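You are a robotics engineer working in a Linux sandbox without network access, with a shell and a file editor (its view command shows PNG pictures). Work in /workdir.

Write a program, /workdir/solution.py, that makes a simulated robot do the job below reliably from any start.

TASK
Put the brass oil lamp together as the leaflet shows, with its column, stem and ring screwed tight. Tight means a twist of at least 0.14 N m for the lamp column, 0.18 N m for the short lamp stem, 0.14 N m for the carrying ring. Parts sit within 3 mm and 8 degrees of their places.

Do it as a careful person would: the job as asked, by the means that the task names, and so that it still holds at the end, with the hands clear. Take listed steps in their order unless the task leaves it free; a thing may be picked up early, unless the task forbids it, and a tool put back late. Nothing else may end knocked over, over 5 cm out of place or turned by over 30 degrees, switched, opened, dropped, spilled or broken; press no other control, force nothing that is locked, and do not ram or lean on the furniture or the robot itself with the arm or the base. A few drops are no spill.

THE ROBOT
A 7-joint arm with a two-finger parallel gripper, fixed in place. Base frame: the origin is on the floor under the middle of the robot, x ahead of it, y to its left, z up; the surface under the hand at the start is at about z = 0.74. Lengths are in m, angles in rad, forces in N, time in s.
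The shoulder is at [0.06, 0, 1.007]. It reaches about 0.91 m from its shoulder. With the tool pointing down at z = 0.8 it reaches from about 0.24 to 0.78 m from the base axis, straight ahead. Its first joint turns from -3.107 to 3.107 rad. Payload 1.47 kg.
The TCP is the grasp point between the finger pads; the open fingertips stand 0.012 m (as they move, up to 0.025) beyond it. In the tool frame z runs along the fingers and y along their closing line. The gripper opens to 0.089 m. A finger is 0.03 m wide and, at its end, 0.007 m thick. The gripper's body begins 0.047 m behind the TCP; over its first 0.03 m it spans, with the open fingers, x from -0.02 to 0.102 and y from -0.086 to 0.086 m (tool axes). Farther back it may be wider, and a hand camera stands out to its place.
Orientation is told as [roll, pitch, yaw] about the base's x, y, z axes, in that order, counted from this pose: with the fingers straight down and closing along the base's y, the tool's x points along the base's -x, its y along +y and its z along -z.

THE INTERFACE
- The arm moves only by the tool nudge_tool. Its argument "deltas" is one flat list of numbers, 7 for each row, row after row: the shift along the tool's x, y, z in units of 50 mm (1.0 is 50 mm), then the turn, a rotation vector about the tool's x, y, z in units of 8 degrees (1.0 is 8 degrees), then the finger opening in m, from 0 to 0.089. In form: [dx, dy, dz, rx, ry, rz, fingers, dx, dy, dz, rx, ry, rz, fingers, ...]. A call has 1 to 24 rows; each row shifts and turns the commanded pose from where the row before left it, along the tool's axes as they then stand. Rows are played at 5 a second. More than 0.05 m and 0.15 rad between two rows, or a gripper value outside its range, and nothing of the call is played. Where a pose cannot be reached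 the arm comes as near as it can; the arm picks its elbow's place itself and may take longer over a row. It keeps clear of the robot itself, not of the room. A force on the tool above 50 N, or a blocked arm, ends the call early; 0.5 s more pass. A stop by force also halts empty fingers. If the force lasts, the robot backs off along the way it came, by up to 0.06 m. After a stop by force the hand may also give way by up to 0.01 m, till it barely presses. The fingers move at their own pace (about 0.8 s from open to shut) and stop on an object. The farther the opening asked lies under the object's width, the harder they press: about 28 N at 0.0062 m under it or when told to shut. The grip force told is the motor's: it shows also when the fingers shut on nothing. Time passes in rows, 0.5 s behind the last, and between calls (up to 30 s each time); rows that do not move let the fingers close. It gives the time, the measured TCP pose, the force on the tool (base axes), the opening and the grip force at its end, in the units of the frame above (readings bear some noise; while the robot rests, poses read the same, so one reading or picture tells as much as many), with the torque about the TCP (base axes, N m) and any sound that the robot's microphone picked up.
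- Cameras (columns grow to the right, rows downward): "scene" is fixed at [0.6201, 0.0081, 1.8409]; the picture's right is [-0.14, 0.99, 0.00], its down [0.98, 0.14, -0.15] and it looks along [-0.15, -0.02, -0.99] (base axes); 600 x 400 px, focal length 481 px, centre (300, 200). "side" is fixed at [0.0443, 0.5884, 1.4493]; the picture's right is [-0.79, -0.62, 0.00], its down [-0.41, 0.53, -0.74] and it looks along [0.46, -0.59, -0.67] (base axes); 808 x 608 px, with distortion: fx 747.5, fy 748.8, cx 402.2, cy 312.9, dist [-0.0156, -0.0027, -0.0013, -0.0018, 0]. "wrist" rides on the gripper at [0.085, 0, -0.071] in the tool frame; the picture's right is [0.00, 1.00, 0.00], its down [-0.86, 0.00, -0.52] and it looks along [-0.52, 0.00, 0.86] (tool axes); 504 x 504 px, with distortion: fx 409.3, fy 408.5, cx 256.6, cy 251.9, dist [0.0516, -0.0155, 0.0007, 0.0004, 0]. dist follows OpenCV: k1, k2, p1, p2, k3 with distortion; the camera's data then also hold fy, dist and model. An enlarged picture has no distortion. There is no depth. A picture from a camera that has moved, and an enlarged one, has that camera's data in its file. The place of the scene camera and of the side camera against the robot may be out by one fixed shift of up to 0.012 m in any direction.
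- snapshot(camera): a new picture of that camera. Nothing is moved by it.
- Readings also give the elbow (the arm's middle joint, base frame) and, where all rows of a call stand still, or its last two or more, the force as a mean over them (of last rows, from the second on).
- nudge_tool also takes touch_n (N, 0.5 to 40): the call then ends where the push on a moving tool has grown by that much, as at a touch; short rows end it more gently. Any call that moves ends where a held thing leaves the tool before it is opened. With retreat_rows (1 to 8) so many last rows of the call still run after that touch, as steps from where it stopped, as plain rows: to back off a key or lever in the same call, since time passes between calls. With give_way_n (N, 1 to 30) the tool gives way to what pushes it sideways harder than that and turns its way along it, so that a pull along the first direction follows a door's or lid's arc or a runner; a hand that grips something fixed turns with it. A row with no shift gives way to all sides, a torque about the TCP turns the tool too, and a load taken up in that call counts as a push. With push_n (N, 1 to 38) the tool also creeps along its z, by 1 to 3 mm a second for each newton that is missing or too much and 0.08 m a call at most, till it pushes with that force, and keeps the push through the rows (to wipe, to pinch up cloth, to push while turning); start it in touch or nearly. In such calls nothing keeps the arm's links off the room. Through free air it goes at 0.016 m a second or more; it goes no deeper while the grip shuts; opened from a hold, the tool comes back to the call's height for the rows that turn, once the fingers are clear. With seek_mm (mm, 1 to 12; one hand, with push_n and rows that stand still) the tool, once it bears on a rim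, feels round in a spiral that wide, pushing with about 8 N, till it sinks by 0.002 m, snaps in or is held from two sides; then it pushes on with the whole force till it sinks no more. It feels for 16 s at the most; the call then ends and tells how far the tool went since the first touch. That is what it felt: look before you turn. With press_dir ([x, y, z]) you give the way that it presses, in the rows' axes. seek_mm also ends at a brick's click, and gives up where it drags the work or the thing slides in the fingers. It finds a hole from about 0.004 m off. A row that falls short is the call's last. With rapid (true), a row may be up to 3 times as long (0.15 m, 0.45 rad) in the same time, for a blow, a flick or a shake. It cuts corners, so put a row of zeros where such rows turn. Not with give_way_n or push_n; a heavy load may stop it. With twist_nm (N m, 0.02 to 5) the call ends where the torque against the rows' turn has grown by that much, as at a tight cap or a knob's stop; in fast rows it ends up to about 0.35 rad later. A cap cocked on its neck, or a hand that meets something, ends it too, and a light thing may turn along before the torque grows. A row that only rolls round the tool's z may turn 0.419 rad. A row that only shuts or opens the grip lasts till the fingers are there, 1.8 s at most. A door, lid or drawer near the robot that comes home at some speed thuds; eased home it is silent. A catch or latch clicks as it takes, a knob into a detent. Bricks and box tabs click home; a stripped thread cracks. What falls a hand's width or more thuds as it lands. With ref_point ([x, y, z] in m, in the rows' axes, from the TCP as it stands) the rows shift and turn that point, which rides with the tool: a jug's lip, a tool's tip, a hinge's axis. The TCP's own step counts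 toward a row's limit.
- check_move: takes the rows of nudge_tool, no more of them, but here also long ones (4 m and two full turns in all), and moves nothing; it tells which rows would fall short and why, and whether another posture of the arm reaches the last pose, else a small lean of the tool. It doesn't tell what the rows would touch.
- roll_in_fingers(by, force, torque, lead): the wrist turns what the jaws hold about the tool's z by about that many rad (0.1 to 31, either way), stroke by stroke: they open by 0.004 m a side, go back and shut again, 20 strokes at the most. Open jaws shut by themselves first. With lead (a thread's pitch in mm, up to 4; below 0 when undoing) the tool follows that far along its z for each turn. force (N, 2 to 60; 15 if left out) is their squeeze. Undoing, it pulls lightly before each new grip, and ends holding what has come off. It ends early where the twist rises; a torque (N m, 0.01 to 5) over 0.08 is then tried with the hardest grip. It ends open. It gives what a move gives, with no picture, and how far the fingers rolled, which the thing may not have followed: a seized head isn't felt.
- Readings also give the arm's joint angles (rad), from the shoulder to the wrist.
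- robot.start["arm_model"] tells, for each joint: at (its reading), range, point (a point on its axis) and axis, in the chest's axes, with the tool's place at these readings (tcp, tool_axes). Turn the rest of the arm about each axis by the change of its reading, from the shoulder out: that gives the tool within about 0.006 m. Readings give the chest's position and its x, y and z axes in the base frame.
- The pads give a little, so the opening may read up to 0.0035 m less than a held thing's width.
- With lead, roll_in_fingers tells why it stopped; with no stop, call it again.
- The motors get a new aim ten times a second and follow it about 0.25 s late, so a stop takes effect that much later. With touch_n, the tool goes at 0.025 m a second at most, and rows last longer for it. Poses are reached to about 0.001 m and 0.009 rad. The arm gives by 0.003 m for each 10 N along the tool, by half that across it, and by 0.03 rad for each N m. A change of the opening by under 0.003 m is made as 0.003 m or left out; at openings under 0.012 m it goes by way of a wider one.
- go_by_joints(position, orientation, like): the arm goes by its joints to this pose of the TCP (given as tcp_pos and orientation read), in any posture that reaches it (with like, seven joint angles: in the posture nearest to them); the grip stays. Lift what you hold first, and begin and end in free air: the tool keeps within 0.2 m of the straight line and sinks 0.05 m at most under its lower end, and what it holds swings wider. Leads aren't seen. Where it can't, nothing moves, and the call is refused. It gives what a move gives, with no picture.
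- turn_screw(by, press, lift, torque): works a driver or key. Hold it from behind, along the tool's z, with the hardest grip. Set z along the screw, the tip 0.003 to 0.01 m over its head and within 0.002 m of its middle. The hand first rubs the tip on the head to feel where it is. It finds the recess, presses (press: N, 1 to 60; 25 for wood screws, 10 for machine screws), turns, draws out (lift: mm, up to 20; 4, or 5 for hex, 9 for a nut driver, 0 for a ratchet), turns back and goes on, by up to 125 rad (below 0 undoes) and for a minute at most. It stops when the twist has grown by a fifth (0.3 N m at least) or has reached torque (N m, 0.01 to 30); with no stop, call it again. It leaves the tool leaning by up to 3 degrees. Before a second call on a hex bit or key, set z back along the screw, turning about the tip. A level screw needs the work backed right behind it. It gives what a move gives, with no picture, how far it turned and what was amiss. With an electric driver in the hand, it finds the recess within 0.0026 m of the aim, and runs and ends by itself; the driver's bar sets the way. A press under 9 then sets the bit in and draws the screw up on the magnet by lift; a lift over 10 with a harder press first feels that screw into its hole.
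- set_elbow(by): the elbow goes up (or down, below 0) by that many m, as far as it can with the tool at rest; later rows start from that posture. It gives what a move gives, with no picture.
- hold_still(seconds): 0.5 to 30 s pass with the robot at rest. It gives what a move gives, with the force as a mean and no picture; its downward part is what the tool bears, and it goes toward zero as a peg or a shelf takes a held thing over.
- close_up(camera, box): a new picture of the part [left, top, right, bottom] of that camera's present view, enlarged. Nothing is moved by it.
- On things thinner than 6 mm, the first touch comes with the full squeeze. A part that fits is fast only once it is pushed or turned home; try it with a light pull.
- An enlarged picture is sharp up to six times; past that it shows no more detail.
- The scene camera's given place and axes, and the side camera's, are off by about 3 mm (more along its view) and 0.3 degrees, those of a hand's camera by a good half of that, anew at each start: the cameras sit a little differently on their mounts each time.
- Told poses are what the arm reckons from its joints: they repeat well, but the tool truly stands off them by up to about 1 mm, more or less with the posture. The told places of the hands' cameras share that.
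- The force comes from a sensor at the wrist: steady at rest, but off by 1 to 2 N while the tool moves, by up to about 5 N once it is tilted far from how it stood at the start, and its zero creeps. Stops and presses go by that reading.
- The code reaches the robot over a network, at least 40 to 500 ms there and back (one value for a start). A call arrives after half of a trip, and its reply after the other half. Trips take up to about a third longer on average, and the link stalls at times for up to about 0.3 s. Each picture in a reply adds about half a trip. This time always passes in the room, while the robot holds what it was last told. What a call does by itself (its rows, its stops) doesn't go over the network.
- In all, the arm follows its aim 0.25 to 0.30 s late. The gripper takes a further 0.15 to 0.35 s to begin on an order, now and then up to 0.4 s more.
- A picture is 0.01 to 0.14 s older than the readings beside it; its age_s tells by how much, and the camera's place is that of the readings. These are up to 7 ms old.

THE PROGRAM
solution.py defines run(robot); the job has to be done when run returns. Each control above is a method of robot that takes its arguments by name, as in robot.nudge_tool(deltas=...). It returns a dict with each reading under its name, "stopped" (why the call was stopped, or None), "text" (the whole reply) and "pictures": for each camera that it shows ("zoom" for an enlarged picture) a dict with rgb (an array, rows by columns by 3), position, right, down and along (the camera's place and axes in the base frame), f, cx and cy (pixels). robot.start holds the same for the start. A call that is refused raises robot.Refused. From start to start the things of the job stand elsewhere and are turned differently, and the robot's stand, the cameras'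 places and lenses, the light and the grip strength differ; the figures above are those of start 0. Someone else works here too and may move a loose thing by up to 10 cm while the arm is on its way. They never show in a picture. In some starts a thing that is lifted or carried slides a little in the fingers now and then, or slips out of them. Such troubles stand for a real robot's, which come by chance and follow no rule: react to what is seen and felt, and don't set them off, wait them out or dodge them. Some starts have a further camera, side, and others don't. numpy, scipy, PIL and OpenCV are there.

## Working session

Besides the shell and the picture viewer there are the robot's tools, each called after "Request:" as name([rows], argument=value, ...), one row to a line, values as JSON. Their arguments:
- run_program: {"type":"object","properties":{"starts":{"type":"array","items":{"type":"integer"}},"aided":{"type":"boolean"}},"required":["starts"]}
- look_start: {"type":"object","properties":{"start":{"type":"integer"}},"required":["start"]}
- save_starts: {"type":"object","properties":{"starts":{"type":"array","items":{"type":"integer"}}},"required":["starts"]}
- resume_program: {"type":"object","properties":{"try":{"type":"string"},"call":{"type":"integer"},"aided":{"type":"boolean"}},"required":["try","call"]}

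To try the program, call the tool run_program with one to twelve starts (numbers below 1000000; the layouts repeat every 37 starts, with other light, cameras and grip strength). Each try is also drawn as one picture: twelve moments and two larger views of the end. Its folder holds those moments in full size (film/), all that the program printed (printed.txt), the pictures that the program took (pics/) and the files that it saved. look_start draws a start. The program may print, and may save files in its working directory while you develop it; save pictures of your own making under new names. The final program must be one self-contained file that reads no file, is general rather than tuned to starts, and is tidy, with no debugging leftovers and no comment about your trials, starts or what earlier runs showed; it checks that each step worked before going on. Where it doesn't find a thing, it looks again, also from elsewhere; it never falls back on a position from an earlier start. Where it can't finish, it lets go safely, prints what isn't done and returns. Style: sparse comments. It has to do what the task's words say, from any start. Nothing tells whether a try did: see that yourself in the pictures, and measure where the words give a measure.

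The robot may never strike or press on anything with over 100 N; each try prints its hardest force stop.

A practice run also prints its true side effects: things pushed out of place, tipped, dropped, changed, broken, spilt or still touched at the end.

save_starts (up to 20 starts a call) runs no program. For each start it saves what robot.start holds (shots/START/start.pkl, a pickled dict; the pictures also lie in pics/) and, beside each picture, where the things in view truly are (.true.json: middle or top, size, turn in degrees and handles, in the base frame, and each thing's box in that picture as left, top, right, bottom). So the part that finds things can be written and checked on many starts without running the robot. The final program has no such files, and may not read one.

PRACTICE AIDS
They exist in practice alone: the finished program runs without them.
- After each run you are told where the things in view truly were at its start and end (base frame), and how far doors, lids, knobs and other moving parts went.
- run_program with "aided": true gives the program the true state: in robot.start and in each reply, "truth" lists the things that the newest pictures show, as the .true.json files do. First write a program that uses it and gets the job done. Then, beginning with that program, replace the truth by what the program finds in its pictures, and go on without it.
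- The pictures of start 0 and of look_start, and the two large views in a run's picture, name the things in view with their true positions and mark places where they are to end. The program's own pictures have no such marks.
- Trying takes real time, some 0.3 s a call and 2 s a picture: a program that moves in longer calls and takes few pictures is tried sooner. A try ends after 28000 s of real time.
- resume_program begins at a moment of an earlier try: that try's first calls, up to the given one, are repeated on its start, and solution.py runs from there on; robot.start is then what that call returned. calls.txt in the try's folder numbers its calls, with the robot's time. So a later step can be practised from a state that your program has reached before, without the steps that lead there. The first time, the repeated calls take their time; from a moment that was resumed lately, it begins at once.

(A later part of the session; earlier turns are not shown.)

```bash
cd /workdir && wc -l src/*.py && cat src/a_geom.py src/b_vision.py
```

```text
  338 src/a_geom.py
  172 src/b_vision.py
  134 src/c_find.py
  334 src/d_arm.py
  151 src/e_plan.py
  612 src/f_job.py
 1741 total
"""Assembles the brass oil lamp: finds the parts, fits them in the leaflet's order and screws them tight."""
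import itertools

import cv2
import numpy as np
from scipy.spatial import ConvexHull, cKDTree
from scipy.spatial.transform import Rotation

MM = 0.001
DEG = np.pi / 180
TABLE = 0.74
X, Y, Z = np.eye(3)
DOWN = np.diag([-1.0, 1.0, -1.0, 1.0])


class Setback(Exception):
    """A step did not work."""


# ---------------------------------------------------------------- poses

def unit(v):
    v = np.asarray(v, float)
    return v / (np.linalg.norm(v, axis=-1, keepdims=True) + 1e-12)


def pose(R=np.eye(3), p=(0, 0, 0)):
    T = np.eye(4)
    T[:3, :3], T[:3, 3] = R, p
    return T


def shift(p):
    return pose(p=p)


def turn(v):
    return pose(cv2.Rodrigues(np.asarray(v, float))[0])


def rotvec(T):
    return Rotation.from_matrix(T[..., :3, :3]).as_rotvec()


def inverse(T):
    return pose(T[:3, :3].T, -T[:3, :3].T @ T[:3, 3])


def apply(T, points):
    return np.asarray(points) @ T[:3, :3].T + T[:3, 3]


def frame(z, x_hint, p):
    z = unit(z)
    x = unit(x_hint - np.dot(x_hint, z) * z)
    return pose(np.c_[x, np.cross(z, x), z], p)


def about(point, motion):
    return shift(point) @ motion @ shift(-np.asarray(point))


def heading(v):
    return np.arctan2(v[1], v[0])


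def level(angle):
    return np.array([np.cos(angle), np.sin(angle), 0.0])


def slanted(lean, angle):
    """The direction that leans so far from straight down, toward this heading."""
    return np.sin(lean) * level(angle) - np.cos(lean) * Z


def swung(a, b):
    """The least turn that takes direction a to b."""
    axis = np.cross(a, b)
    return turn(unit(axis) * np.arctan2(np.linalg.norm(axis), a @ b))


def wrap(angle, period=2 * np.pi):
    return (angle + period / 2) % period - period / 2


def circle(n):
    return np.arange(n) * 2 * np.pi / n


# ---------------------------------------------------------------- shapes

class Shape:
    """Convex pieces for masks, rays and clearance, and edge samples for fitting. Built in mm."""

    def __init__(self, colour='brass', step=1.0, grain=3.0):
        self.colour, self.step, self.grain = colour, step, grain
        self.pieces, self.samples = [], []

    def edge(self, at, points, tangent, face_a, face_b, sharp):
        R = at[:3, :3].T
        vectors = [np.broadcast_to(v, points.shape) @ R for v in (tangent, face_a, face_b)]
        self.samples.append(np.c_[apply(at, points) * MM, np.hstack(vectors), np.full(len(points), sharp)])

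    def stations(self, a, b):
        n = max(1, int(np.linalg.norm(b - a) / self.step))
        return a + (np.arange(n)[:, None] + 0.5) / n * (b - a)

    def lathe(self, profile, at=np.eye(4), creases=True, solid=True):
        """A body of revolution; the profile (r, z) runs with the solid on its left."""
        def swept(v, angles):
            return np.c_[v[0] * np.cos(angles), v[0] * np.sin(angles), np.full(len(angles), v[1])]

        profile = np.array(profile, float)
        runs = unit(np.diff(profile, axis=0))
        faces = runs[:, ::-1] * [1, -1]
        for i, (a, b) in enumerate(zip(profile, profile[1:])):
            if i:
                angles = circle(int(2 * np.pi * a[0] / self.step) + 4)
                bend = np.arcsin(np.clip(runs[i] @ -faces[i - 1], -1, 1))
                sharp = np.sign(bend) * (1 + (creases and abs(bend) > 0.6))
                self.edge(at, swept(a, angles), swept((1, 0), angles + np.pi / 2),
                          swept(faces[i - 1], angles), swept(faces[i], angles), sharp)
            if b[1] != a[1]:
                angles, half = circle(48), np.pi / 48
                for p in self.stations(a, b):
                    self.edge(at, swept(p, angles), swept(runs[i], angles),
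                              swept(faces[i], angles - half), swept(faces[i], angles + half), 1)
            if solid and b[1] > a[1]:
                angles = circle(12 if max(a[0], b[0]) < 10 else 24)
                self.pieces.append(apply(at, np.r_[swept(a, angles), swept(b, angles)]) * MM)
        return self

    def rod(self, a, b, radius):
        a, b = np.array(a, float), np.array(b, float)
        at = frame(b - a, unit([1, 2, 3]), a)
        return self.lathe([(radius, 0), (radius, np.linalg.norm(b - a))], at)

    def prism(self, outline, low, high, at=np.eye(4), hole=False):
        """An outline (x, y), counter-clockwise, drawn out along z; a hole only has its top rim."""
        corners = np.c_[outline, np.zeros(len(outline))]
        runs = unit(np.roll(corners, -1, 0) - corners)
        faces = np.cross(runs, Z) * (-1 if hole else 1)
        for i, a in enumerate(corners):
            along = self.stations(a, corners[(i + 1) % len(corners)])
            self.edge(at, along + high * Z, runs[i], faces[i], Z, 2)
            if not hole:
                self.edge(at, along + low * Z, runs[i], faces[i], -Z, 2)
                self.edge(at, self.stations(a + low * Z, a + high * Z), Z, faces[i - 1], faces[i], 2)
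        if not hole:
            self.pieces.append(apply(at, np.r_[corners + low * Z, corners + high * Z]) * MM)
        return self

    def box(self, xs, ys, zs, at=np.eye(4), hole=False):
        return self.prism([(xs[0], ys[0]), (xs[1], ys[0]), (xs[1], ys[1]), (xs[0], ys[1])], *zs, at, hole)

    def done(self):
        hulls = [ConvexHull(piece) for piece in self.pieces]
        planes = [np.unique(hull.equations.round(6), axis=0) for hull in hulls]
        self.planes = np.vstack(planes)
        self.firsts = np.cumsum([0] + [len(p) for p in planes[:-1]])
        self.corners = np.vstack(self.pieces)
        self.centre = (self.corners.min(0) + self.corners.max(0)) / 2
        self.radius = np.linalg.norm(self.corners - self.centre, axis=1).max()
        self.samples = np.vstack(self.samples)
        self.samples = np.random.default_rng(0).permutation(self.samples[self.depth(self.samples[:, :3]) < 0.2 * MM])
        points = [self.corners]
        for a, b, c in np.vstack([hull.points[hull.simplices] for hull in hulls]):
            n = int(max(map(np.linalg.norm, (b - a, c - a, c - b))) / (self.grain * MM)) + 1
            i, j = np.tril_indices(n + 1)
            points.append(a + np.outer(i - j, b - a) / n + np.outer(j, c - a) / n)
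        points = np.vstack(points)
        points = points[np.unique(np.round(points / (self.grain * MM)), axis=0, return_index=True)[1]]
        self.points = points[self.depth(points) < 1.0 * MM]
        return self

    def depth(self, points):
        """How deep points lie inside the shape."""
        gaps = points @ self.planes[:, :3].T + self.planes[:, 3]
        return -np.maximum.reduceat(gaps, self.firsts, axis=1).min(1)

    def hides(self, points, eye):
        gaps = points @ self.planes[:, :3].T + self.planes[:, 3] + 0.15 * MM
        slopes = (eye - points) @ self.planes[:, :3].T + 1e-12
        crossings = -gaps / slopes
        enter = np.maximum.reduceat(np.where(slopes < 0, crossings, 0), self.firsts, axis=1)
        leave = np.minimum.reduceat(np.where(slopes > 0, crossings, 1), self.firsts, axis=1)
        return (np.maximum(enter, 0) < np.minimum(leave, 1)).any(1)

    def outline(self, eye):
        """Edge samples facing the eye: points, normals across the line of sight, and which are silhouette."""
        s = self.samples
        sight = eye - s[:, :3]
        a, b = (sight * s[:, 6:9]).sum(1) > 0, (sight * s[:, 9:12]).sum(1) > 0
        rim = (a != b) & (s[:, 12] > 0)
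        keep = rim | (a & b & (abs(s[:, 12]) == 2))
        s, sight, rim = s[keep], unit(sight[keep]), rim[keep]
        across = np.cross(s[:, 3:6], sight)
        keep = np.linalg.norm(across, axis=1) > 0.35
        across = unit(across) * np.sign((across * (s[:, 6:9] + s[:, 9:12])).sum(1))[:, None]
        return s[keep, :3], across[keep], rim[keep]


UPRIGHT = turn(90 * DEG * X)
CUPS = [shift(78 * MM * level(angle)) for angle in circle(4) + 45 * DEG]
SLOTS = [turn(angle * Z) @ shift(66 * MM * X) @ turn(90 * DEG * Z) for angle in circle(2)]


def font_shape():
    s = Shape().lathe([(0, 0), (14, 0), (27, 5), (37, 14.5), (40, 21), (40, 34.3), (36.9, 34.3), (36.9, 30)])
    s.lathe([(8, 12), (8, 34.3), (4.4, 34.3), (4.4, 30)])
    for cup in CUPS:
        u = unit(cup[:3, 3])
        s.rod(34 * u + 12.5 * Z, 58 * u + 9.5 * Z, 6).rod(58 * u + 9.5 * Z, 78 * u + 14 * Z, 6)
        s.lathe([(5.8, 15.3), (8.5, 21.5), (8.5, 36.3), (5.4, 36.3), (5.4, 30)], shift(78 * u))
    for at in (np.eye(4), turn(np.pi * Z)):
        s.box((38, 60), (-4, 4), (19, 22), at).box((60.1, 71.9), (-9.4, 9.4), (15, 36.2), at)
        s.box((63, 69), (-6.5, 6.5), (15, 36.2), at, hole=True)
    s.done()
    reach = np.linalg.norm(s.points[:, :2], axis=1)
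    s.points = s.points[(reach < 8.1 * MM) | (reach > 36 * MM) | (s.points[:, 2] < 15 * MM)]
    return s


def ring_shape():
    s = Shape().lathe([(4.3, 3), (4.3, 0), (10.9, 0), (10.9, 15), (6.8, 20), (0, 20)])
    at = shift(42 * Z) @ UPRIGHT
    section = [(19.8 + 3.8 * np.cos(a), 3.8 * np.sin(a)) for a in np.arange(18) * np.pi / 8]
    s.lathe(section, at, creases=False, solid=False)
    for angle in circle(24):
        ends = [r * level(angle + side) + z * Z for side in (0, np.pi / 12) for r, z in section[:16:2]]
        s.pieces.append(apply(at, ends) * MM)
    return s.done()


def shade_shape():
    half = [(6.4, 30.5), (19, 39), (27, 54), (28, 86), (14, 87)]
    s = Shape(grain=2.0).box((-5.6, 5.6), (-2.7, 2.7), (0, 36))
    s.prism(half + [(0, 95)] + [(-x, z) for x, z in half[::-1]], -0.9, 0.9, UPRIGHT)
    boss = [r * level(a) + z * Z for a in circle(12) for r, z in ((12, 0.9), (12, -0.9), (4, 2.5), (4, -2.5))]
    s.pieces.append(apply(shift(63 * Z) @ UPRIGHT, boss) * MM)
    return s.done()


def block_shape(length, width, height, pegs=()):
    s = Shape('wood', 4.0, 5.0).box((-length / 2, length / 2), (-width / 2, width / 2), (0, height))
    for x in pegs:
        s.rod((x, 0, height), (x, 0, 23), 3.5)
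    return s.done()


def leaflet_shape():
    """Its origin is the middle of its front edge, and x points behind it."""
    s = Shape('paper', 10.0, 10.0).box((0, 3), (-210, 210), (0, 297), turn(27 * DEG * Y) @ shift(1.5 * Z))
    return s.box((10, 193), (-210, 210), (0, 3)).done()


SHAPES = {
    'foot': Shape(step=2.0, grain=5.0).lathe(
        [(0, 0), (74, 0), (74, 5.1), (50, 14), (26, 22), (18, 25.4), (18, 32.1), (3.9, 32.1), (3.9, 43), (2.9, 44),
         (0, 44)]).done(),
    'column': Shape().lathe(
        [(4.3, 3), (4.3, 0), (14.8, 0), (14.8, 15), (10.6, 18), (16.3, 26), (17.3, 32), (13.8, 42), (9.8, 50),
         (15.9, 55), (15.9, 60), (3.8, 60), (3.8, 124.6), (2.8, 125.6), (0, 125.6)]).done(),
    'font': font_shape(),
    'lid': Shape().lathe(
        [(0, 0), (36, 0), (41, 1.5), (41, 2.4), (12, 8.3), (12, 19.3), (11, 20.3), (4.4, 20.3), (4.4, 17)]).done(),
    'stem': Shape().lathe(
        [(4.3, 3), (4.3, 0), (12.35, 0), (12.35, 15), (8.8, 18), (13.35, 26), (11.8, 33), (7.8, 42), (10.9, 46),
         (10.9, 50.1), (3.7, 50.1), (3.7, 61), (2.7, 62), (0, 62)]).done(),
    'ring': ring_shape(),
    'wick holder': Shape('small brass', 0.6, 2.0).lathe(
        [(0, 0), (2.9, 0), (3.9, 1), (3.9, 12), (7.5, 12), (7.5, 24), (3.2, 26.3), (3.2, 35), (2.3, 37), (0, 37)]).done(),
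    'shade': shade_shape(),
    'shade block': block_shape(140, 50, 22),
    'peg board': block_shape(220, 60, 12, (-75, 0, 75)),
    'wick block': block_shape(170, 44, 19),
    'leaflet': leaflet_shape(),
}
ROUND = ('foot', 'column', 'lid', 'stem', 'wick holder')


class Thing:
    def __init__(self, kind, T):
        self.kind, self.shape, self.T = kind, SHAPES[kind], T
        self.fitted = self.tight = self.checked = False

    @property
    def centre(self):
        return apply(self.T, self.shape.centre)

    @property
    def points(self):
        return apply(self.T, self.shape.points)

    @property
    def upright(self):
        return self.T[2, 2] > 0.95


# ---------------------------------------------------------------- the hand's shape

def fingertip(width):
    """How far the fingertips stand beyond the TCP at this opening."""
    return np.interp(width / MM, [0, 15, 30, 50, 70, 89], [24, 25, 24.5, 22.5, 18.5, 12]) * MM


def hand_boxes(width):
    """The hand as boxes (x, y and z limits) in the tool frame; the first four are the fingers."""
    h, t = width / MM / 2, fingertip(width) / MM
    finger = [(-15, 15, h, h + 7, t - 40, t), (-9, 9, h, h + 13, t - 45, t - 9), (-14, 14, h + 2, h + 18, t - 60, t - 40),
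              (-8, 8, h, h + 32, t - 75, t - 55), (-8, 8, h, h + 52, t - 100, t - 64)]
    boxes = [box for a, b, c, d, e, f in finger for box in ((a, b, c, d, e, f), (a, b, -d, -c, e, f))]
    boxes += [(-27, 27, -52, 52, -90, -46), (-40, 40, -53, 53, -180, -80), (-59, -30, -20, 20, -121, -78),
              (71, 111, -16, 16, -102, -61), (30, 82, -12, 12, -132, -83), (-44, 44, -56, 44, -290, -180)]
    return np.array(boxes, float).reshape(-1, 3, 2) * MM


BOX_CORNERS = np.array(list(itertools.product((0, 1), repeat=3)))


def box_corners(boxes):
    return boxes[:, np.arange(3), BOX_CORNERS]


def box_distance(boxes, points, limit=0.03):
    """The least distance of any point from any box, up to a limit; below zero inside one."""
    points = np.ascontiguousarray(points.T)
    for group in (boxes[:10], boxes[10:]):
        if len(group):
            inside = (points > group[..., 0].min(0)[:, None] - limit) & (points < group[..., 1].max(0)[:, None] + limit)
            near = points[:, inside[0] & inside[1] & inside[2]]
            out = np.array([np.maximum(group[:, k, :1] - near[k], near[k] - group[:, k, 1:]) for k in range(3)])
            most = out.max(0)
            close = most < limit
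            limit = (np.linalg.norm(np.maximum(out[:, close], 0), axis=0) + np.minimum(most[close], 0)).min(initial=limit)
    return limit


# ---------------------------------------------------------------- pictures

class Picture:
    def __init__(self, rgb, C, f, cx, cy, seen=None):
        self.rgb, self.C, self.f, self.middle = rgb, C, f, np.array([cx, cy]) - 0.5
        self.seen = np.ones(rgb.shape[:2], np.uint8) if seen is None else seen
        self.tool = None  #DBG
        self.blurred = {}

    @property
    def eye(self):
        return self.C[:3, 3]

    def project(self, points):
        v = (np.asarray(points) - self.eye) @ self.C[:3, :3]
        return np.clip(self.middle + self.f * v[..., :2] / np.maximum(v[..., 2:], 0.01), -2e4, 2e4)

    def on_plane(self, pixels, height):
        v = (np.asarray(pixels, float) - self.middle) / self.f
        ray = v @ self.C[:3, :2].T + self.C[:3, 2]
        return self.eye + ray * (height - self.eye[2]) / np.minimum(ray[..., 2:], -0.2)

    def shows(self, points):
        u, v = np.round(self.project(points)).astype(int).T
        h, w = self.seen.shape
        return (u > 1) & (u < w - 2) & (v > 1) & (v < h - 2) & (self.seen[v.clip(0, h - 1), u.clip(0, w - 1)] > 0)

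    def mask(self, pieces, T=np.eye(4)):
        mask = np.zeros(self.seen.shape, np.uint8)
        for piece in pieces:
            fill(mask, self.project(apply(T, piece)))
        return mask

    def blank(self, pieces, T=np.eye(4), border=2):
        self.seen[grow(self.mask(pieces, T), border) > 0] = 0

    def smooth(self, sigma):
        sigma = round(2 * sigma) / 2
        if sigma not in self.blurred:
            self.blurred[sigma] = cv2.GaussianBlur(self.rgb.astype(np.float32), (0, 0), max(sigma, 0.7))
        return self.blurred[sigma]


def fill(mask, pixels):
    cv2.fillConvexPoly(mask, cv2.convexHull(np.round(pixels * 8).astype(np.int32)), 1, shift=3)


def disc(radius):
    return cv2.getStructuringElement(cv2.MORPH_ELLIPSE, (2 * radius + 1, 2 * radius + 1))


def grow(mask, radius):
    return cv2.dilate(mask, disc(radius))


def ramp(value, low, high):
    return np.clip((value - low) / (high - low), 0, 1)


def yellowness(rgb):
    r, g, b = np.moveaxis(np.asarray(rgb, np.float32), -1, 0)
    return (r + g - 2 * b) / (r + g + 2 * b + 12)


def likeness(rgb, colour):
    """From 0 to 1: how much each pixel looks like this material."""
    r, g, b = np.moveaxis(np.asarray(rgb, np.float32), -1, 0)
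    yellow, red = yellowness(rgb), (r - g) / (r + g + 12)
    if colour == 'brass':
        return ramp(yellow + 0.3 * np.maximum(0.17 - red, 0) * (yellow > 0.2), 0.38, 0.54)
    if colour == 'small brass':
        return np.maximum(ramp(yellow, 0.2, 0.36), likeness(rgb, 'paper') * ramp(b, 110, 150))
    if colour == 'wood':
        return ramp(yellow, 0.08, 0.18) * ramp(-yellow, -0.54, -0.42) * ramp(red, 0.0, 0.06)
    if colour == 'table':
        return ramp(-red, 0.03, 0.09) * ramp(-yellow, -0.3, -0.2)
    return ramp(np.minimum(r, b), 70, 105) * ramp(-abs(yellow), -0.2, -0.12) * ramp(red, -0.09, -0.05)


# ---------------------------------------------------------------- fitting edges

def edge_clues(pic, thing, others, reach):
    """Sample points of a thing's edges, their normals, and the picture's steps across them within reach."""
    points, across, rim = thing.shape.outline(apply(inverse(thing.T), pic.eye))
    points, across = apply(thing.T, points), across @ thing.T[:3, :3].T
    keep = np.flatnonzero(pic.shows(points))[:600]
    sight = unit(thing.centre - pic.eye)
    for other in dict.fromkeys([thing, *others]):
        aside = np.linalg.norm(np.cross(other.centre - pic.eye, sight))
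        if len(keep) and aside < thing.shape.radius + other.shape.radius:
            back = inverse(other.T)
            probe = points[keep] + 0.2 * MM * across[keep] * rim[keep, None]
            keep = keep[~other.shape.hides(apply(back, probe), apply(back, pic.eye))]
    if len(keep) < 8:
        return None
    points, across, rim = points[keep], across[keep], rim[keep]
    pixel = np.median((points - pic.eye) @ pic.C[:3, 2]) / pic.f
    step = max(reach / 16, 0.6 * pixel)
    n = int(reach / step) + 6
    offsets = np.arange(-n, n + 1) * step
    uv = pic.project(points[:, None] + offsets[:, None] * across[:, None]).astype(np.float32)
    strip = cv2.remap(pic.smooth(0.7 * step / pixel), uv, None, cv2.INTER_LINEAR, borderMode=cv2.BORDER_REPLICATE)
    seen = cv2.remap(pic.seen, uv, None, cv2.INTER_NEAREST)
    slope = np.linalg.norm(strip[:, 2:] - strip[:, :-2], axis=2)
    before, slope, after = slope[:, 2:-4], slope[:, 3:-3], slope[:, 4:-2]
    peak = (slope > before) & (slope >= after) & (seen[:, 4:-4] > 0)
    places = offsets[4:-4] + step * 0.5 * (after - before) / np.maximum(2 * slope - before - after, 1e-3) * peak
    like = likeness(strip, thing.shape.colour)
    drop = like[:, :-8] - like[:, 8:]
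    contrast = slope / (np.linalg.norm(strip[:, 4:-4], axis=2) + 40)
    strength = contrast ** 2 / (contrast ** 2 + 0.07 ** 2)
    strength *= peak * np.where(rim[:, None], np.clip(0.3 + 0.7 * drop, 0.03, 1), 0.3)
    return points, across, rim, places, strength, pixel


def twist_rows(points, across, centre, axes):
    return np.c_[across @ axes, np.cross(points - centre, across) @ axes]


def moved(T, twist, centre, axes):
    return shift(axes @ twist[:3]) @ about(centre, turn(axes @ twist[3:6])) @ T


def fit(pics, things, slack, others=(), reach=5 * MM, axes=np.eye(3), lens=None):
    """Moves things, as one body, onto their edges in the pictures; gives how well these bear them out.

    slack is how far they may be off along and about the axes. With lens, the same for the hand camera's
    mount, the pictures' cameras are corrected too.
    """
    prior = 1 / np.square(np.r_[slack, [] if lens is None else lens])
    total = np.zeros(len(prior))
    for span in [max(reach / 1.7 ** i, 0.9 * MM) for i in range(int(np.log(reach / MM) / np.log(1.7)) + 3)]:
        centre, views = things[0].centre, []
        for pic, thing in itertools.product(pics, things):
            clues = edge_clues(pic, thing, [*things, *others], span)
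            if clues:
                rows = twist_rows(*clues[:2], centre, axes)
                if lens is not None:
                    rows = np.c_[rows, -twist_rows(*clues[:2], pic.eye, pic.C[:3, :3])]
                views.append((rows, *clues[3:]))
        change = np.zeros(len(prior))
        for narrow in (0.5, 0.5, 0.4, 0.4, 0.3, 0.3, 0.25, 0.25):
            H, g = np.diag(prior), -prior * total
            for rows, places, strength, pixel in views:
                sigma = max(narrow * span, 0.8 * pixel)
                pull = strength * np.exp(-0.5 * ((places - (rows @ change)[:, None]) / sigma) ** 2)
                mass = pull.sum(1) + 1e-9
                weight = mass / (mass + 0.15) * min(0.3, 60 / len(rows)) / sigma ** 2
                H = H + (rows.T * weight) @ rows
                g = g + rows.T @ (weight * (pull * places).sum(1) / mass)
            change = np.linalg.solve(H, g)
        total += change
        for thing in things:
            thing.T = moved(thing.T, change, centre, axes)
        if lens is not None:
            for pic in pics:
                pic.C = pic.C @ shift(change[6:9]) @ turn(change[9:])
    return support(pics, things, others)


def support(pics, things, others=()):
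    """The share of the things' silhouette that lies on a step in the pictures; nan if too little is in view."""
    hits = []
    for pic, thing in itertools.product(pics, things):
        clues = edge_clues(pic, thing, [*things, *others], 1.5 * MM)
        if clues:
            _, _, rim, places, strength, pixel = clues
            near = abs(places) < max(0.5 * MM * thing.shape.step ** 0.7, 1.2 * pixel)
            hits.extend(ramp((strength * near).max(1), 0.03, 0.2)[rim])
    return np.mean(hits) if len(hits) > 20 else np.nan
```

```bash
cd /workdir && cat src/c_find.py src/d_arm.py
```

```text
# ---------------------------------------------------------------- finding things

CELL = 1.25 * MM
PLANE = TABLE + 0.012
INVENTORY = {'leaflet': 1, 'shade block': 1, 'peg board': 1, 'wick block': 1, 'foot': 1, 'font': 1, 'lid': 1,
             'column': 1, 'stem': 1, 'ring': 1, 'shade': 2, 'wick holder': 4}
LYING = {'column': 93, 'stem': 88, 'ring': 99, 'wick holder': 90, 'shade': 90}
PERIOD = {'font': np.pi, 'shade block': np.pi, 'peg board': np.pi, 'wick block': np.pi, 'leaflet': 2 * np.pi}


def on_table(kind, T):
    """The pose T, raised or lowered till the thing rests on the table."""
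    return shift((TABLE - apply(T, SHAPES[kind].corners)[:, 2].min()) * Z) @ T


def rest_poses(kind):
    """The ways a thing can rest, round the origin, each with the angle after which it looks the same."""
    poses = [] if kind in ('ring', 'shade') else [(np.eye(4), PERIOD.get(kind, 0))]
    if kind in LYING:
        poses.append((turn(LYING[kind] * DEG * X) @ shift(-SHAPES[kind].centre), 2 * np.pi))
    return [(on_table(kind, T), period) for T, period in poses]


def shades_in(block):
    return [block.T @ shift((x * MM, 0, 6 * MM)) for x in (-45, 45)]


def plan_view(pics):
    """Pictures taken from one place, redrawn as one that looks straight down on the table."""
    eye = pics[0].eye
    rims = np.vstack([pic.on_plane(BOX_CORNERS[:4, 1:] * pic.seen.shape[::-1], PLANE) for pic in pics])[:, :2]
    low, high = np.maximum(rims.min(0), (-0.1, -0.95)), np.minimum(rims.max(0), (1.15, 0.95))
    rows, columns = np.maximum((high - low) / CELL, 8).astype(int)
    view = Picture(np.zeros((rows, columns, 3), np.uint8), pose(np.c_[Y, X, -Z], eye), (eye[2] - PLANE) / CELL,
                   *((eye[:2] - low) / CELL)[::-1], seen=np.zeros((rows, columns), np.uint8))
    grid = view.on_plane(np.dstack(np.meshgrid(np.arange(columns), np.arange(rows))), PLANE).astype(np.float32)
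    for pic in pics:
        uv = pic.project(grid).astype(np.float32)
        seen = cv2.remap(pic.seen, uv, None, cv2.INTER_NEAREST) > 0
        rgb = cv2.remap(pic.smooth(0.4 * pic.f / view.f), uv, None, cv2.INTER_LINEAR, borderMode=cv2.BORDER_REPLICATE)
        view.rgb[seen], view.seen[seen] = rgb[seen], 1
    return view


def table_mask(view):
    green = ((likeness(view.rgb, 'table') > 0.5) & (view.seen > 0)).astype(np.uint8)
    n, labels, stats, _ = cv2.connectedComponentsWithStats(cv2.morphologyEx(green, cv2.MORPH_OPEN, disc(6)))
    mask = np.zeros_like(green)
    if n > 1:
        large = np.flatnonzero(stats[1:, 4] > 0.05 * stats[1:, 4].max()) + 1
        fill(mask, np.argwhere(np.isin(labels, large)[::3, ::3])[:, ::-1] * 3.0)
    return mask


def match(view, evidence, kind, T, reach):
    """Slides a thing's silhouette over the evidence by up to reach (cells); gives gain, quality and pose."""
    shape = SHAPES[kind]
    outlines = [view.project(apply(T, piece)) for piece in shape.pieces]
    corner = np.floor(np.vstack(outlines).min(0)).astype(int) - 5
    body = np.zeros((np.vstack(outlines).max(0).astype(int) + 7 - corner)[::-1], np.uint8)
    for outline in outlines:
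        fill(body, outline - corner)
    kernel = (body - 0.4 * (grow(body, 4) - grow(body, 1))).astype(np.float32)
    offset = np.float32([[1, 0, reach[0] - corner[0]], [0, 1, reach[1] - corner[1]]])
    window = cv2.warpAffine(evidence, offset, (body.shape[1] + 2 * int(reach[0]), body.shape[0] + 2 * int(reach[1])))
    _, gain, _, at = cv2.minMaxLoc(cv2.matchTemplate(window, kernel, cv2.TM_CCORR))
    du, dv = (np.array(at) - reach) * CELL
    T = shift((dv, du, 0)) @ T
    if kind == 'wick holder':
        wick, brass = (cv2.getRectSubPix(view.rgb, (n, n), view.project(apply(T, z * MM * Z)).tolist())
                       for n, z in ((4, 33), (10, 19)))
        white, yellow = likeness(wick, 'paper').mean(), ramp(yellowness(brass), 0.2, 0.36).mean()
        gain *= (0.3 + 0.7 * ramp(white, 0, 0.5)) * ramp(yellow, 0.1, 0.4)
    return gain, gain / abs(kernel).sum(), T


def best_match(view, evidence, kind, box):
    left, top, width, height = box
    middle = view.on_plane((left + width / 2, top + height / 2), PLANE) * [1, 1, 0]
    reach = np.array([width, height]) // 2 + 2
    results = []
    for rest, period in rest_poses(kind):
        angles = np.arange(0, period, 10 * DEG) if period else [0]
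        if kind == 'leaflet':
            angles = heading(middle) + np.arange(-70, 71, 7) * DEG
        gain, quality, T = max((match(view, evidence, kind, shift(middle) @ turn(a * Z) @ rest, reach) for a in angles),
                               key=lambda result: result[0])
        for step in (4, 2, 1):
            centre = apply(T, SHAPES[kind].centre)
            turns = [about(centre, turn(a * DEG * Z)) @ T for a in ((-step, 0, step) if period else (0,))]
            gain, quality, T = max((match(view, evidence, kind, T, np.array([12, 12])) for T in turns),
                                   key=lambda result: result[0])
        results.append((quality if kind == 'wick holder' else gain * quality * (gain > 0), quality, T))
    return max(results, key=lambda result: result[0])


def find(view, wanted, known):
    """Finds the wanted kinds of things in a plan view, leaving out what the known things account for."""
    found, table = [], grow(table_mask(view), 8)
    for colour in ('paper', 'wood', 'brass', 'small brass'):
        kinds = [kind for kind in wanted if SHAPES[kind].colour == colour]
        if not kinds:
            continue
        like = likeness(view.rgb, colour)
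        neutral = likeness(view.rgb, 'paper' if 'brass' in colour else 'brass')
        evidence = (like - (1 - like) * (1 - neutral)) * view.seen * table
        for thing in known + found:
            covered = grow(view.mask(thing.shape.pieces, thing.T), 3) > 0
            if thing.shape.colour != 'wood' or colour == 'wood':
                evidence[covered] = 0
            elif colour == 'small brass':
                evidence[covered] = likeness(view.rgb[covered], 'brass') * 2 - 1
        solid = cv2.morphologyEx((evidence > 0.3).astype(np.uint8), cv2.MORPH_OPEN, disc(1))
        n, labels, stats, _ = cv2.connectedComponentsWithStats(grow(solid, 4))
        areas = np.bincount(labels[solid > 0], minlength=n) * CELL ** 2
        options = {}
        while kinds:
            for blob, kind in itertools.product(range(1, n), set(kinds)):
                if (blob, kind) not in options and areas[blob] > 0.2 * SHAPES[kind].radius ** 2:
                    options[blob, kind] = best_match(view, evidence, kind, stats[blob, :4])
            good = [key for key, result in options.items()
                    if key[1] in kinds and result[1] > (0.1 if colour == 'paper' else 0.42)]
            if not good:
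                break
            blob, kind = max(good, key=lambda key: options[key][0])
            found.append(Thing(kind, options[blob, kind][2]))
            kinds.remove(kind)
            taken = grow(view.mask(found[-1].shape.pieces, found[-1].T), 2) > 0
            evidence[taken] = np.minimum(evidence[taken], 0)
            areas -= np.bincount(labels[taken & (solid > 0)], minlength=n) * CELL ** 2
            options = {key: result for key, result in options.items() if key[0] not in set(labels[taken]) | {blob}}
    return found


# ---------------------------------------------------------------- kinematics and clearance

class Chain:
    """The arm's kinematics, for many postures at once."""

    def __init__(self, start):
        model, chest = start['arm_model'], np.array(start['chest position'])
        self.rest, self.pivots, self.axes = np.array(model['at']), chest + model['point'], unit(model['axis'])
        self.low, self.high = (np.array(model['range']) + [0.12, -0.12]).T
        self.tool = pose(Rotation.from_matrix(np.transpose(model['tool_axes'])).as_matrix(), chest + model['tcp'])
        self.cross = np.array([np.cross(np.eye(3), axis) for axis in self.axes])
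        self.shoulder = self.pivots[0]

    def forward(self, Q):
        Q = np.atleast_2d(Q) - self.rest
        R, t = np.eye(3), np.zeros((len(Q), 3))
        axes, pivots = np.empty((2, len(Q), 7, 3))
        for i, K in enumerate(self.cross):
            axes[:, i], pivots[:, i] = R @ self.axes[i], R @ self.pivots[i] + t
            R = R @ (np.eye(3) + np.sin(Q[:, i, None, None]) * K + (1 - np.cos(Q[:, i, None, None])) * (K @ K))
            t = pivots[:, i] - R @ self.pivots[i]
        T = np.tile(np.eye(4), (len(Q), 1, 1))
        T[:, :3, :3], T[:, :3, 3] = R @ self.tool[:3, :3], R @ self.tool[:3, 3] + t
        return T, axes, pivots

    def solve(self, goals, Q, steps=30):
        """Postures near Q for these poses, and which of them get there."""
        goals, Q = np.asarray(goals), np.array(Q, float)
        error, live = np.ones(len(Q)), np.arange(len(Q))
        for _ in range(steps):
            T, axes, pivots = self.forward(Q[live])
            miss = np.c_[goals[live, :3, 3] - T[:, :3, 3],
                         0.3 * rotvec(goals[live, :3, :3] @ T[:, :3, :3].transpose(0, 2, 1))]
            error[live] = np.linalg.norm(miss, axis=1)
            free = np.where((Q[live] <= self.low) | (Q[live] >= self.high), 0.2, 1.0)
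            J = np.concatenate([np.cross(axes, T[:, None, :3, 3] - pivots), 0.3 * axes], 2) * free[..., None]
            d = (J @ np.linalg.solve(J.transpose(0, 2, 1) @ J + 4e-4 * np.eye(6), miss[..., None]))[..., 0] * free
            Q[live] = np.clip(Q[live] + d / np.maximum(1, abs(d).max(1, keepdims=True) / 0.45), self.low, self.high)
            live = live[error[live] > 0.3 * MM]
            if not len(live):
                break
        return Q, error < 1.0 * MM

    def strain(self, Q):
        stretched, folded = np.maximum(1.0 - Q[:, 3], 0), np.maximum(Q[:, 3] - 2.55, 0)
        limits = np.maximum(0.3 - np.minimum(Q - self.low, self.high - Q), 0).sum(1)
        return 0.7 * abs(Q[:, 2]) + 0.25 * abs(Q[:, 4]) + 4 * stretched + 3 * folded + 4 * limits

    def near_enough(self, goals):
        out = goals[:, :3, 3] - 0.247 * goals[:, :3, 2] - self.shoulder
        along = (out * goals[:, :3, 2]).sum(1)
        return np.hypot(along, np.sqrt(np.maximum((out * out).sum(1) - along ** 2, 0)) - 0.076) < 0.645

    def postures(self, goals):
        """The easiest posture for each pose and its cost, which is infinite out of reach."""
        goals = np.asarray(goals)
        best, cost = np.zeros((len(goals), 7)), np.full(len(goals), np.inf)
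        near = np.flatnonzero(self.near_enough(goals))
        if len(near):
            seeds = np.array([(0, 0.3, 0, 1.8, q5, q6, 0) for q5, q6 in ((0, 1.2), (1.3, 1.2), (-1.3, 1.2), (0, -0.6))])
            wanted, Q = np.repeat(goals[near], len(seeds), 0), np.tile(seeds, (len(near), 1))
            Q[:, 0] = heading((wanted[:, :3, 3] - 0.2 * wanted[:, :3, 2] - self.shoulder).T)
            gap = self.forward(Q)[0][:, :3, :3].transpose(0, 2, 1) @ wanted[:, :3, :3]
            Q[:, 6] = np.arctan2(gap[:, 1, 0] - gap[:, 0, 1], gap[:, 0, 0] + gap[:, 1, 1])
            Q, reached = self.solve(wanted, Q)
            costs = np.where(reached & (Q[:, 3] > 0.55), self.strain(Q), np.inf).reshape(len(near), -1)
            best[near] = Q.reshape(len(near), -1, 7)[np.arange(len(near)), costs.argmin(1)]
            cost[near] = costs.min(1)
        return best, cost

    def links(self, Q):
        """Centres of balls, 0.06 m in radius, that cover the arm from the elbow to the wrist."""
        pivots = self.forward(Q)[2]
        share = np.linspace(0, 1, 7)[:, None]
        return np.concatenate([pivots[:, 2:3], pivots[:, 3:4] * (1 - share) + pivots[:, 4:5] * share], 1)


def post(x, y, radius, top):
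    return np.array([(x + radius * np.cos(a), y + radius * np.sin(a), z)
                     for a in circle(16) for z in np.arange(TABLE, top, 0.025)])


STAND = np.r_[post(0.06, 0, 0.08, 1.09), post(-0.10, 0.17, 0.028, 1.5)]


class Obstacles:
    """The table, the robot's own stand, these things, and the wall behind the leaflet."""

    def __init__(self, things):
        self.points = np.vstack([STAND] + [thing.points for thing in things])
        self.columns, self.tree = self.points.T.copy(), cKDTree(self.points)
        self.walls = [(t.T[:3, 0], max(0.88, t.T[:3, 0] @ t.T[:3, 3] + 0.17)) for t in things if t.kind == 'leaflet']

    def room_gap(self, points):
        return min([points[:, 2].min() - TABLE] + [far - (points @ back).max() for back, far in self.walls])

    def hand_gap(self, T, boxes, limit=0.01):
        corners = apply(T, box_corners(boxes).reshape(-1, 3))
        inside = (self.columns > corners.min(0)[:, None] - limit) & (self.columns < corners.max(0)[:, None] + limit)
        near = apply(inverse(T), self.points[inside[0] & inside[1] & inside[2]])
        corners[:32, 2] += 1.5 * MM  # the fingers may come that much nearer to the table
        return min(self.room_gap(corners), box_distance(boxes, near, limit))

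    def gap(self, points, limit=0.02):
        return min(limit, self.room_gap(points), self.tree.query(points, distance_upper_bound=limit)[0].min())

    def arm_gap(self, links):
        return self.gap(links.reshape(-1, 3), 0.15) - 0.06


# ---------------------------------------------------------------- moving

OPEN = 0.089
ROOMY = 0.03
HAND_CAMERA = np.array([0.085, 0, -0.071])


def tool_pose(reply):
    return pose(Rotation.from_euler('xyz', reply['orientation']).as_matrix(), reply['tcp_pos']) @ DOWN


def camera_pose(shot):
    return frame(shot['along'], np.asarray(shot['right']), shot['position'])


class Arm:
    def __init__(self, robot, things):
        self.robot, self.things, self.cameras = robot, things, robot.start['pictures']
        self.reply, self.T = robot.start, tool_pose(robot.start)
        self.chain = Chain(robot.start)
        self.opening = min(self.width, OPEN)
        self.held, self.hold, self.held_width = None, None, 0.0
        told = camera_pose(self.cameras['wrist'])
        self.mount = pose((inverse(self.T) @ told)[:3, :3], HAND_CAMERA)
        self.offsets = [told[:3, 3] - apply(self.T, HAND_CAMERA)]
        self.lens = np.eye(4)

    @property
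    def q(self):
        return np.array(self.reply['joint angles'])

    @property
    def width(self):
        return self.reply['grip_width']

    def note(self, reply):
        self.reply, self.T = reply, tool_pose(reply)
        if reply['stopped']: trace('stopped:', reply['stopped'][:90], reply['ft_force'], reply['wrist_torque'])  #DBG
        if 'sound' in reply['text'] or 'heard' in reply['text']: trace('SOUND', reply['text'][-400:])  #DBG
        if self.held:
            self.held.T = self.T @ self.hold
            if self.width < self.held_width - 6 * MM or 'left the' in (reply['stopped'] or ''):
                trace('DROP', reply['text'])  #DBG
                kind = self.held.kind
                self.things.remove(self.held)
                self.held = None
                raise Setback(f'the {kind} slipped out of the fingers')
        return reply['stopped']

    def obstacles(self, *left_out):
        return Obstacles([t for t in self.things if t is not self.held and t not in left_out])

    def play(self, rows, **options):
        """Plays rows (shift in m, turn in rad); gives why they were stopped, if they were."""
        rows = [[*np.divide(row[:3], 0.05), *np.divide(row[3:], 8 * DEG), self.opening] for row in rows]
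        for part in np.array_split(np.array(rows), (len(rows) + 23) // 24):
            stopped = self.note(self.robot.nudge_tool(deltas=part.ravel().tolist(), **options))
            if stopped:
                return stopped
        return None

    def move(self, goal, step=0.02, rest=1, **options):
        start = self.T
        way, spin = goal[:3, 3] - start[:3, 3], rotvec(inverse(start) @ goal)
        n = int(max(np.linalg.norm(way) / step, np.linalg.norm(spin) / 0.1)) + 1
        rows = [np.r_[way @ (start @ turn(spin * i / n))[:3, :3], spin] / n for i in range(n)]
        return self.play(rows + [np.zeros(6)] * rest, **options)

    def slide(self, way, **options):
        return self.move(shift(way) @ self.T, **options)

    def fingers(self, opening):
        self.opening = float(np.clip(opening, 0, OPEN))
        self.play([np.zeros(6)] * 2)

    def gaps(self, Q, obstacles):
        """Yields the tool's place and the least clearance in each posture."""
        boxes = hand_boxes(self.width)
        load = apply(self.hold, self.held.shape.points[::3]) if self.held else None
        for T, links in zip(self.chain.forward(Q)[0], self.chain.links(Q)):
            gap = min(obstacles.hand_gap(T, boxes, ROOMY), obstacles.arm_gap(links))
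            yield T[:3, 3], gap if load is None else min(gap, obstacles.gap(apply(T, load), ROOMY))

    def stages(self, a, b):
        coarse = self.chain.forward(np.linspace(a, b, 12))[0] @ np.array([[0, 0, 0.06, 1], [0.11, 0, -0.08, 1]]).T
        return np.linspace(a, b, int(np.linalg.norm(np.diff(coarse, axis=0), axis=1).sum(0).max() / 0.015) + 2)

    def route(self, goal):
        obstacles, start = self.obstacles(), self.q
        ends = list(self.gaps([start, goal], obstacles))

        def free(a, b):
            return all(gap >= min([ROOMY] + [least - 2 * MM + 0.15 * np.linalg.norm(place - end) for end, least in ends])
                       for place, gap in self.gaps(self.stages(a, b), obstacles))

        raised = [0.12, 0.25, 0.45, 0.7]
        lift, middle = -np.eye(7)[1], (start + goal) / 2
        routes = [[]] + [via for h in raised for via in ([middle + h * lift], [start + h * lift, goal + h * lift])]
        first = np.eye(7)[0]
        routes += [[goal + first * (start - goal) + 0.2 * lift], [start + first * (goal - start) + 0.2 * lift]]
        for i, noise in enumerate(np.random.default_rng(0).normal(0, 0.3, (60, 3, 7))):
            routes.append([start, middle, goal] + noise * [[0.3], [1], [0.3]] + 0.4 * lift if i % 2 else
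                          [middle + 2 * noise[0]])
        for vias in routes:
            stops = [start] + [np.clip(q, self.chain.low, self.chain.high) for q in vias] + [goal]
            if all(free(a, b) for a, b in zip(stops, stops[1:])):
                return stops[1:]
        raise Setback('no free way for the arm')

    def swing(self, q, T=None):
        """Goes by the joints, in stretches so short that the tool keeps near a straight line."""
        path = self.chain.forward(np.linspace(self.q, q, 15))[0][:, :3, 3]
        bow = np.linalg.norm(path - np.linspace(path[0], path[-1], 15), axis=1).max()
        if bow > 0.15 or path[:, 2].min() < min(path[0, 2], path[-1, 2]) - 0.035:
            self.swing((self.q + q) / 2)
            return self.swing(q, T)
        T = self.chain.forward(q)[0][0] if T is None else T
        angles = Rotation.from_matrix((T @ DOWN)[:3, :3]).as_euler('xyz')
        try:
            reply = self.robot.go_by_joints(position=T[:3, 3].tolist(), orientation=angles.tolist(), like=q.tolist())
        except self.robot.Refused as refusal:
            raise Setback(f'the arm refused a move: {refusal}')
        if self.note(reply):
            raise Setback(f'the arm was stopped on its way: {reply["stopped"]}')

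    def travel(self, q, T=None):
        stops = self.route(q)
        for via in stops[:-1]:
            self.swing(via)
        self.swing(q, T)

    def reachable(self, goals, costs, batch=120):
        """Yields cost, index and posture of the poses that the arm reaches, the cheapest first."""
        goals, costs = np.asarray(goals), np.asarray(costs, float)
        order = [i for i in np.argsort(costs, kind='stable') if np.isfinite(costs[i])]
        order = np.array(order, int)[self.chain.near_enough(goals[order])]
        waiting = []
        for first in range(0, len(order), batch):
            chosen = order[first:first + batch]
            Q, strain = self.chain.postures(goals[chosen])
            total = costs[chosen] + strain + 0.08 * abs(Q - self.q).sum(1)
            waiting = sorted(waiting + [w for w in zip(total, chosen, Q) if np.isfinite(w[0])], key=lambda w: w[0])
            bound = costs[order[first + batch]] + 0.6 if first + batch < len(order) else np.inf
            while waiting and waiting[0][0] <= bound:
                yield waiting.pop(0)

    def follows(self, q, goals):
        """Whether the arm gets to all these poses from about this posture."""
        Q, reached = self.chain.solve(goals, [q] * len(goals), 15)
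        return reached.all() and Q[:, 3].min() > 0.5 and abs(Q - q).max() < 0.9

    def go_near(self, q, T):
        """Travels to a pose, in a posture like this one."""
        Q, reached = self.chain.solve([T], [q])
        if not reached[0]:
            raise Setback('a pose is out of reach')
        self.travel(Q[0], T)

    def go_to_one(self, goals, costs, margin=0.025, test=None):
        """Travels to the best of these poses that is free."""
        obstacles, tries = self.obstacles(), 0
        for _, i, q in self.reachable(goals, costs):
            if next(self.gaps([q], obstacles))[1] >= margin and (test is None or test(goals[i])):
                try:
                    self.travel(q, goals[i])
                    return i
                except Setback:
                    tries += 1
                    if tries > 4:
                        raise
        raise Setback('no free pose in reach')

    def shoot(self, camera, box):
        shot = self.robot.close_up(camera=camera, box=[int(v) for v in box])['pictures']['zoom']
        return Picture(shot['rgb'], camera_pose(shot), shot['f'], shot['cx'], shot['cy'])

    def picture(self, point=None, radius=None):
        """A picture from the hand, enlarged to this radius round the point."""
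        camera = self.cameras['wrist']
        size = min(camera['rgb'].shape[:2])
        corner, side = np.zeros(2), size
        if point is not None:
            v = apply(inverse(self.T @ self.mount), point)
            side = int(np.clip(2 * camera['f'] * radius / max(v[2], 0.05), size / 5, size))
            middle = [camera['cx'], camera['cy']] + camera['f'] * v[:2] / max(v[2], 0.05)
            corner = np.clip(middle - side / 2, 0, size - side).astype(int)
        pic = self.shoot('wrist', [*corner, *(corner + side)])
        self.offsets.append(pic.eye - apply(self.T, HAND_CAMERA))
        told = shift(-np.median(self.offsets, axis=0)) @ pic.C
        pic.C, self.T = told @ self.lens, told @ inverse(self.mount)
        pic.tool = self.T  #DBG
        if self.held:
            self.held.T = self.T @ self.hold
        boxes = hand_boxes(self.width + 1.5 * MM * bool(self.held))
        pic.blank(box_corners(boxes[:8]), self.T, int(0.008 * pic.f) + 1)
        return pic

    def scene_pictures(self):
        """The scene camera's view in four enlarged parts, with the arm left blank."""
        h, w = self.cameras['scene']['rgb'].shape[:2]
        pics = [self.shoot('scene', np.r_[corner, corner + 1] * [w, h, w, h] / 2) for corner in BOX_CORNERS[:4, 1:]]
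        for pic in pics:
            blank_arm(pic, self.chain, self.q, self.T)
        return pics

    def look(self, point, distance, sights=(-Z,), **options):
        """Brings the hand's camera to look at a point, as nearly along one of these directions as it can."""
        goals, costs = [], []
        directions = [-Z] + [slanted(a, b) for a in np.array([15, 30, 45, 60]) * DEG for b in circle(12)]
        for direction, roll, nearer in itertools.product(directions, circle(12), (1.0, 0.8)):
            eye = frame(direction, level(roll), point - direction * distance * nearer)
            goals.append(eye @ inverse(self.mount))
            costs.append(2.5 * np.arccos(np.clip(np.max(sights @ direction), -1, 1)) + 3 * (1 - nearer))
        self.go_to_one(goals, costs, **options)


def blank_arm(pic, chain, q, T):
    pivots = chain.forward(q)[2][0]
    joints = [pivots[0] - 0.27 * Z, pivots[0], pivots[2], pivots[3], pivots[4], apply(T, -0.25 * Z)]
    ball = unit([v for v in itertools.product((-1, 0, 1), repeat=3) if any(v)])
    pic.blank([np.r_[a + r * ball, b + r * ball] for a, b, r in zip(joints, joints[1:], (0.08, 0.1, 0.1, 0.11, 0.08))])
    pic.blank(box_corners(hand_boxes(OPEN) + [-0.012, 0.012]), T)
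```

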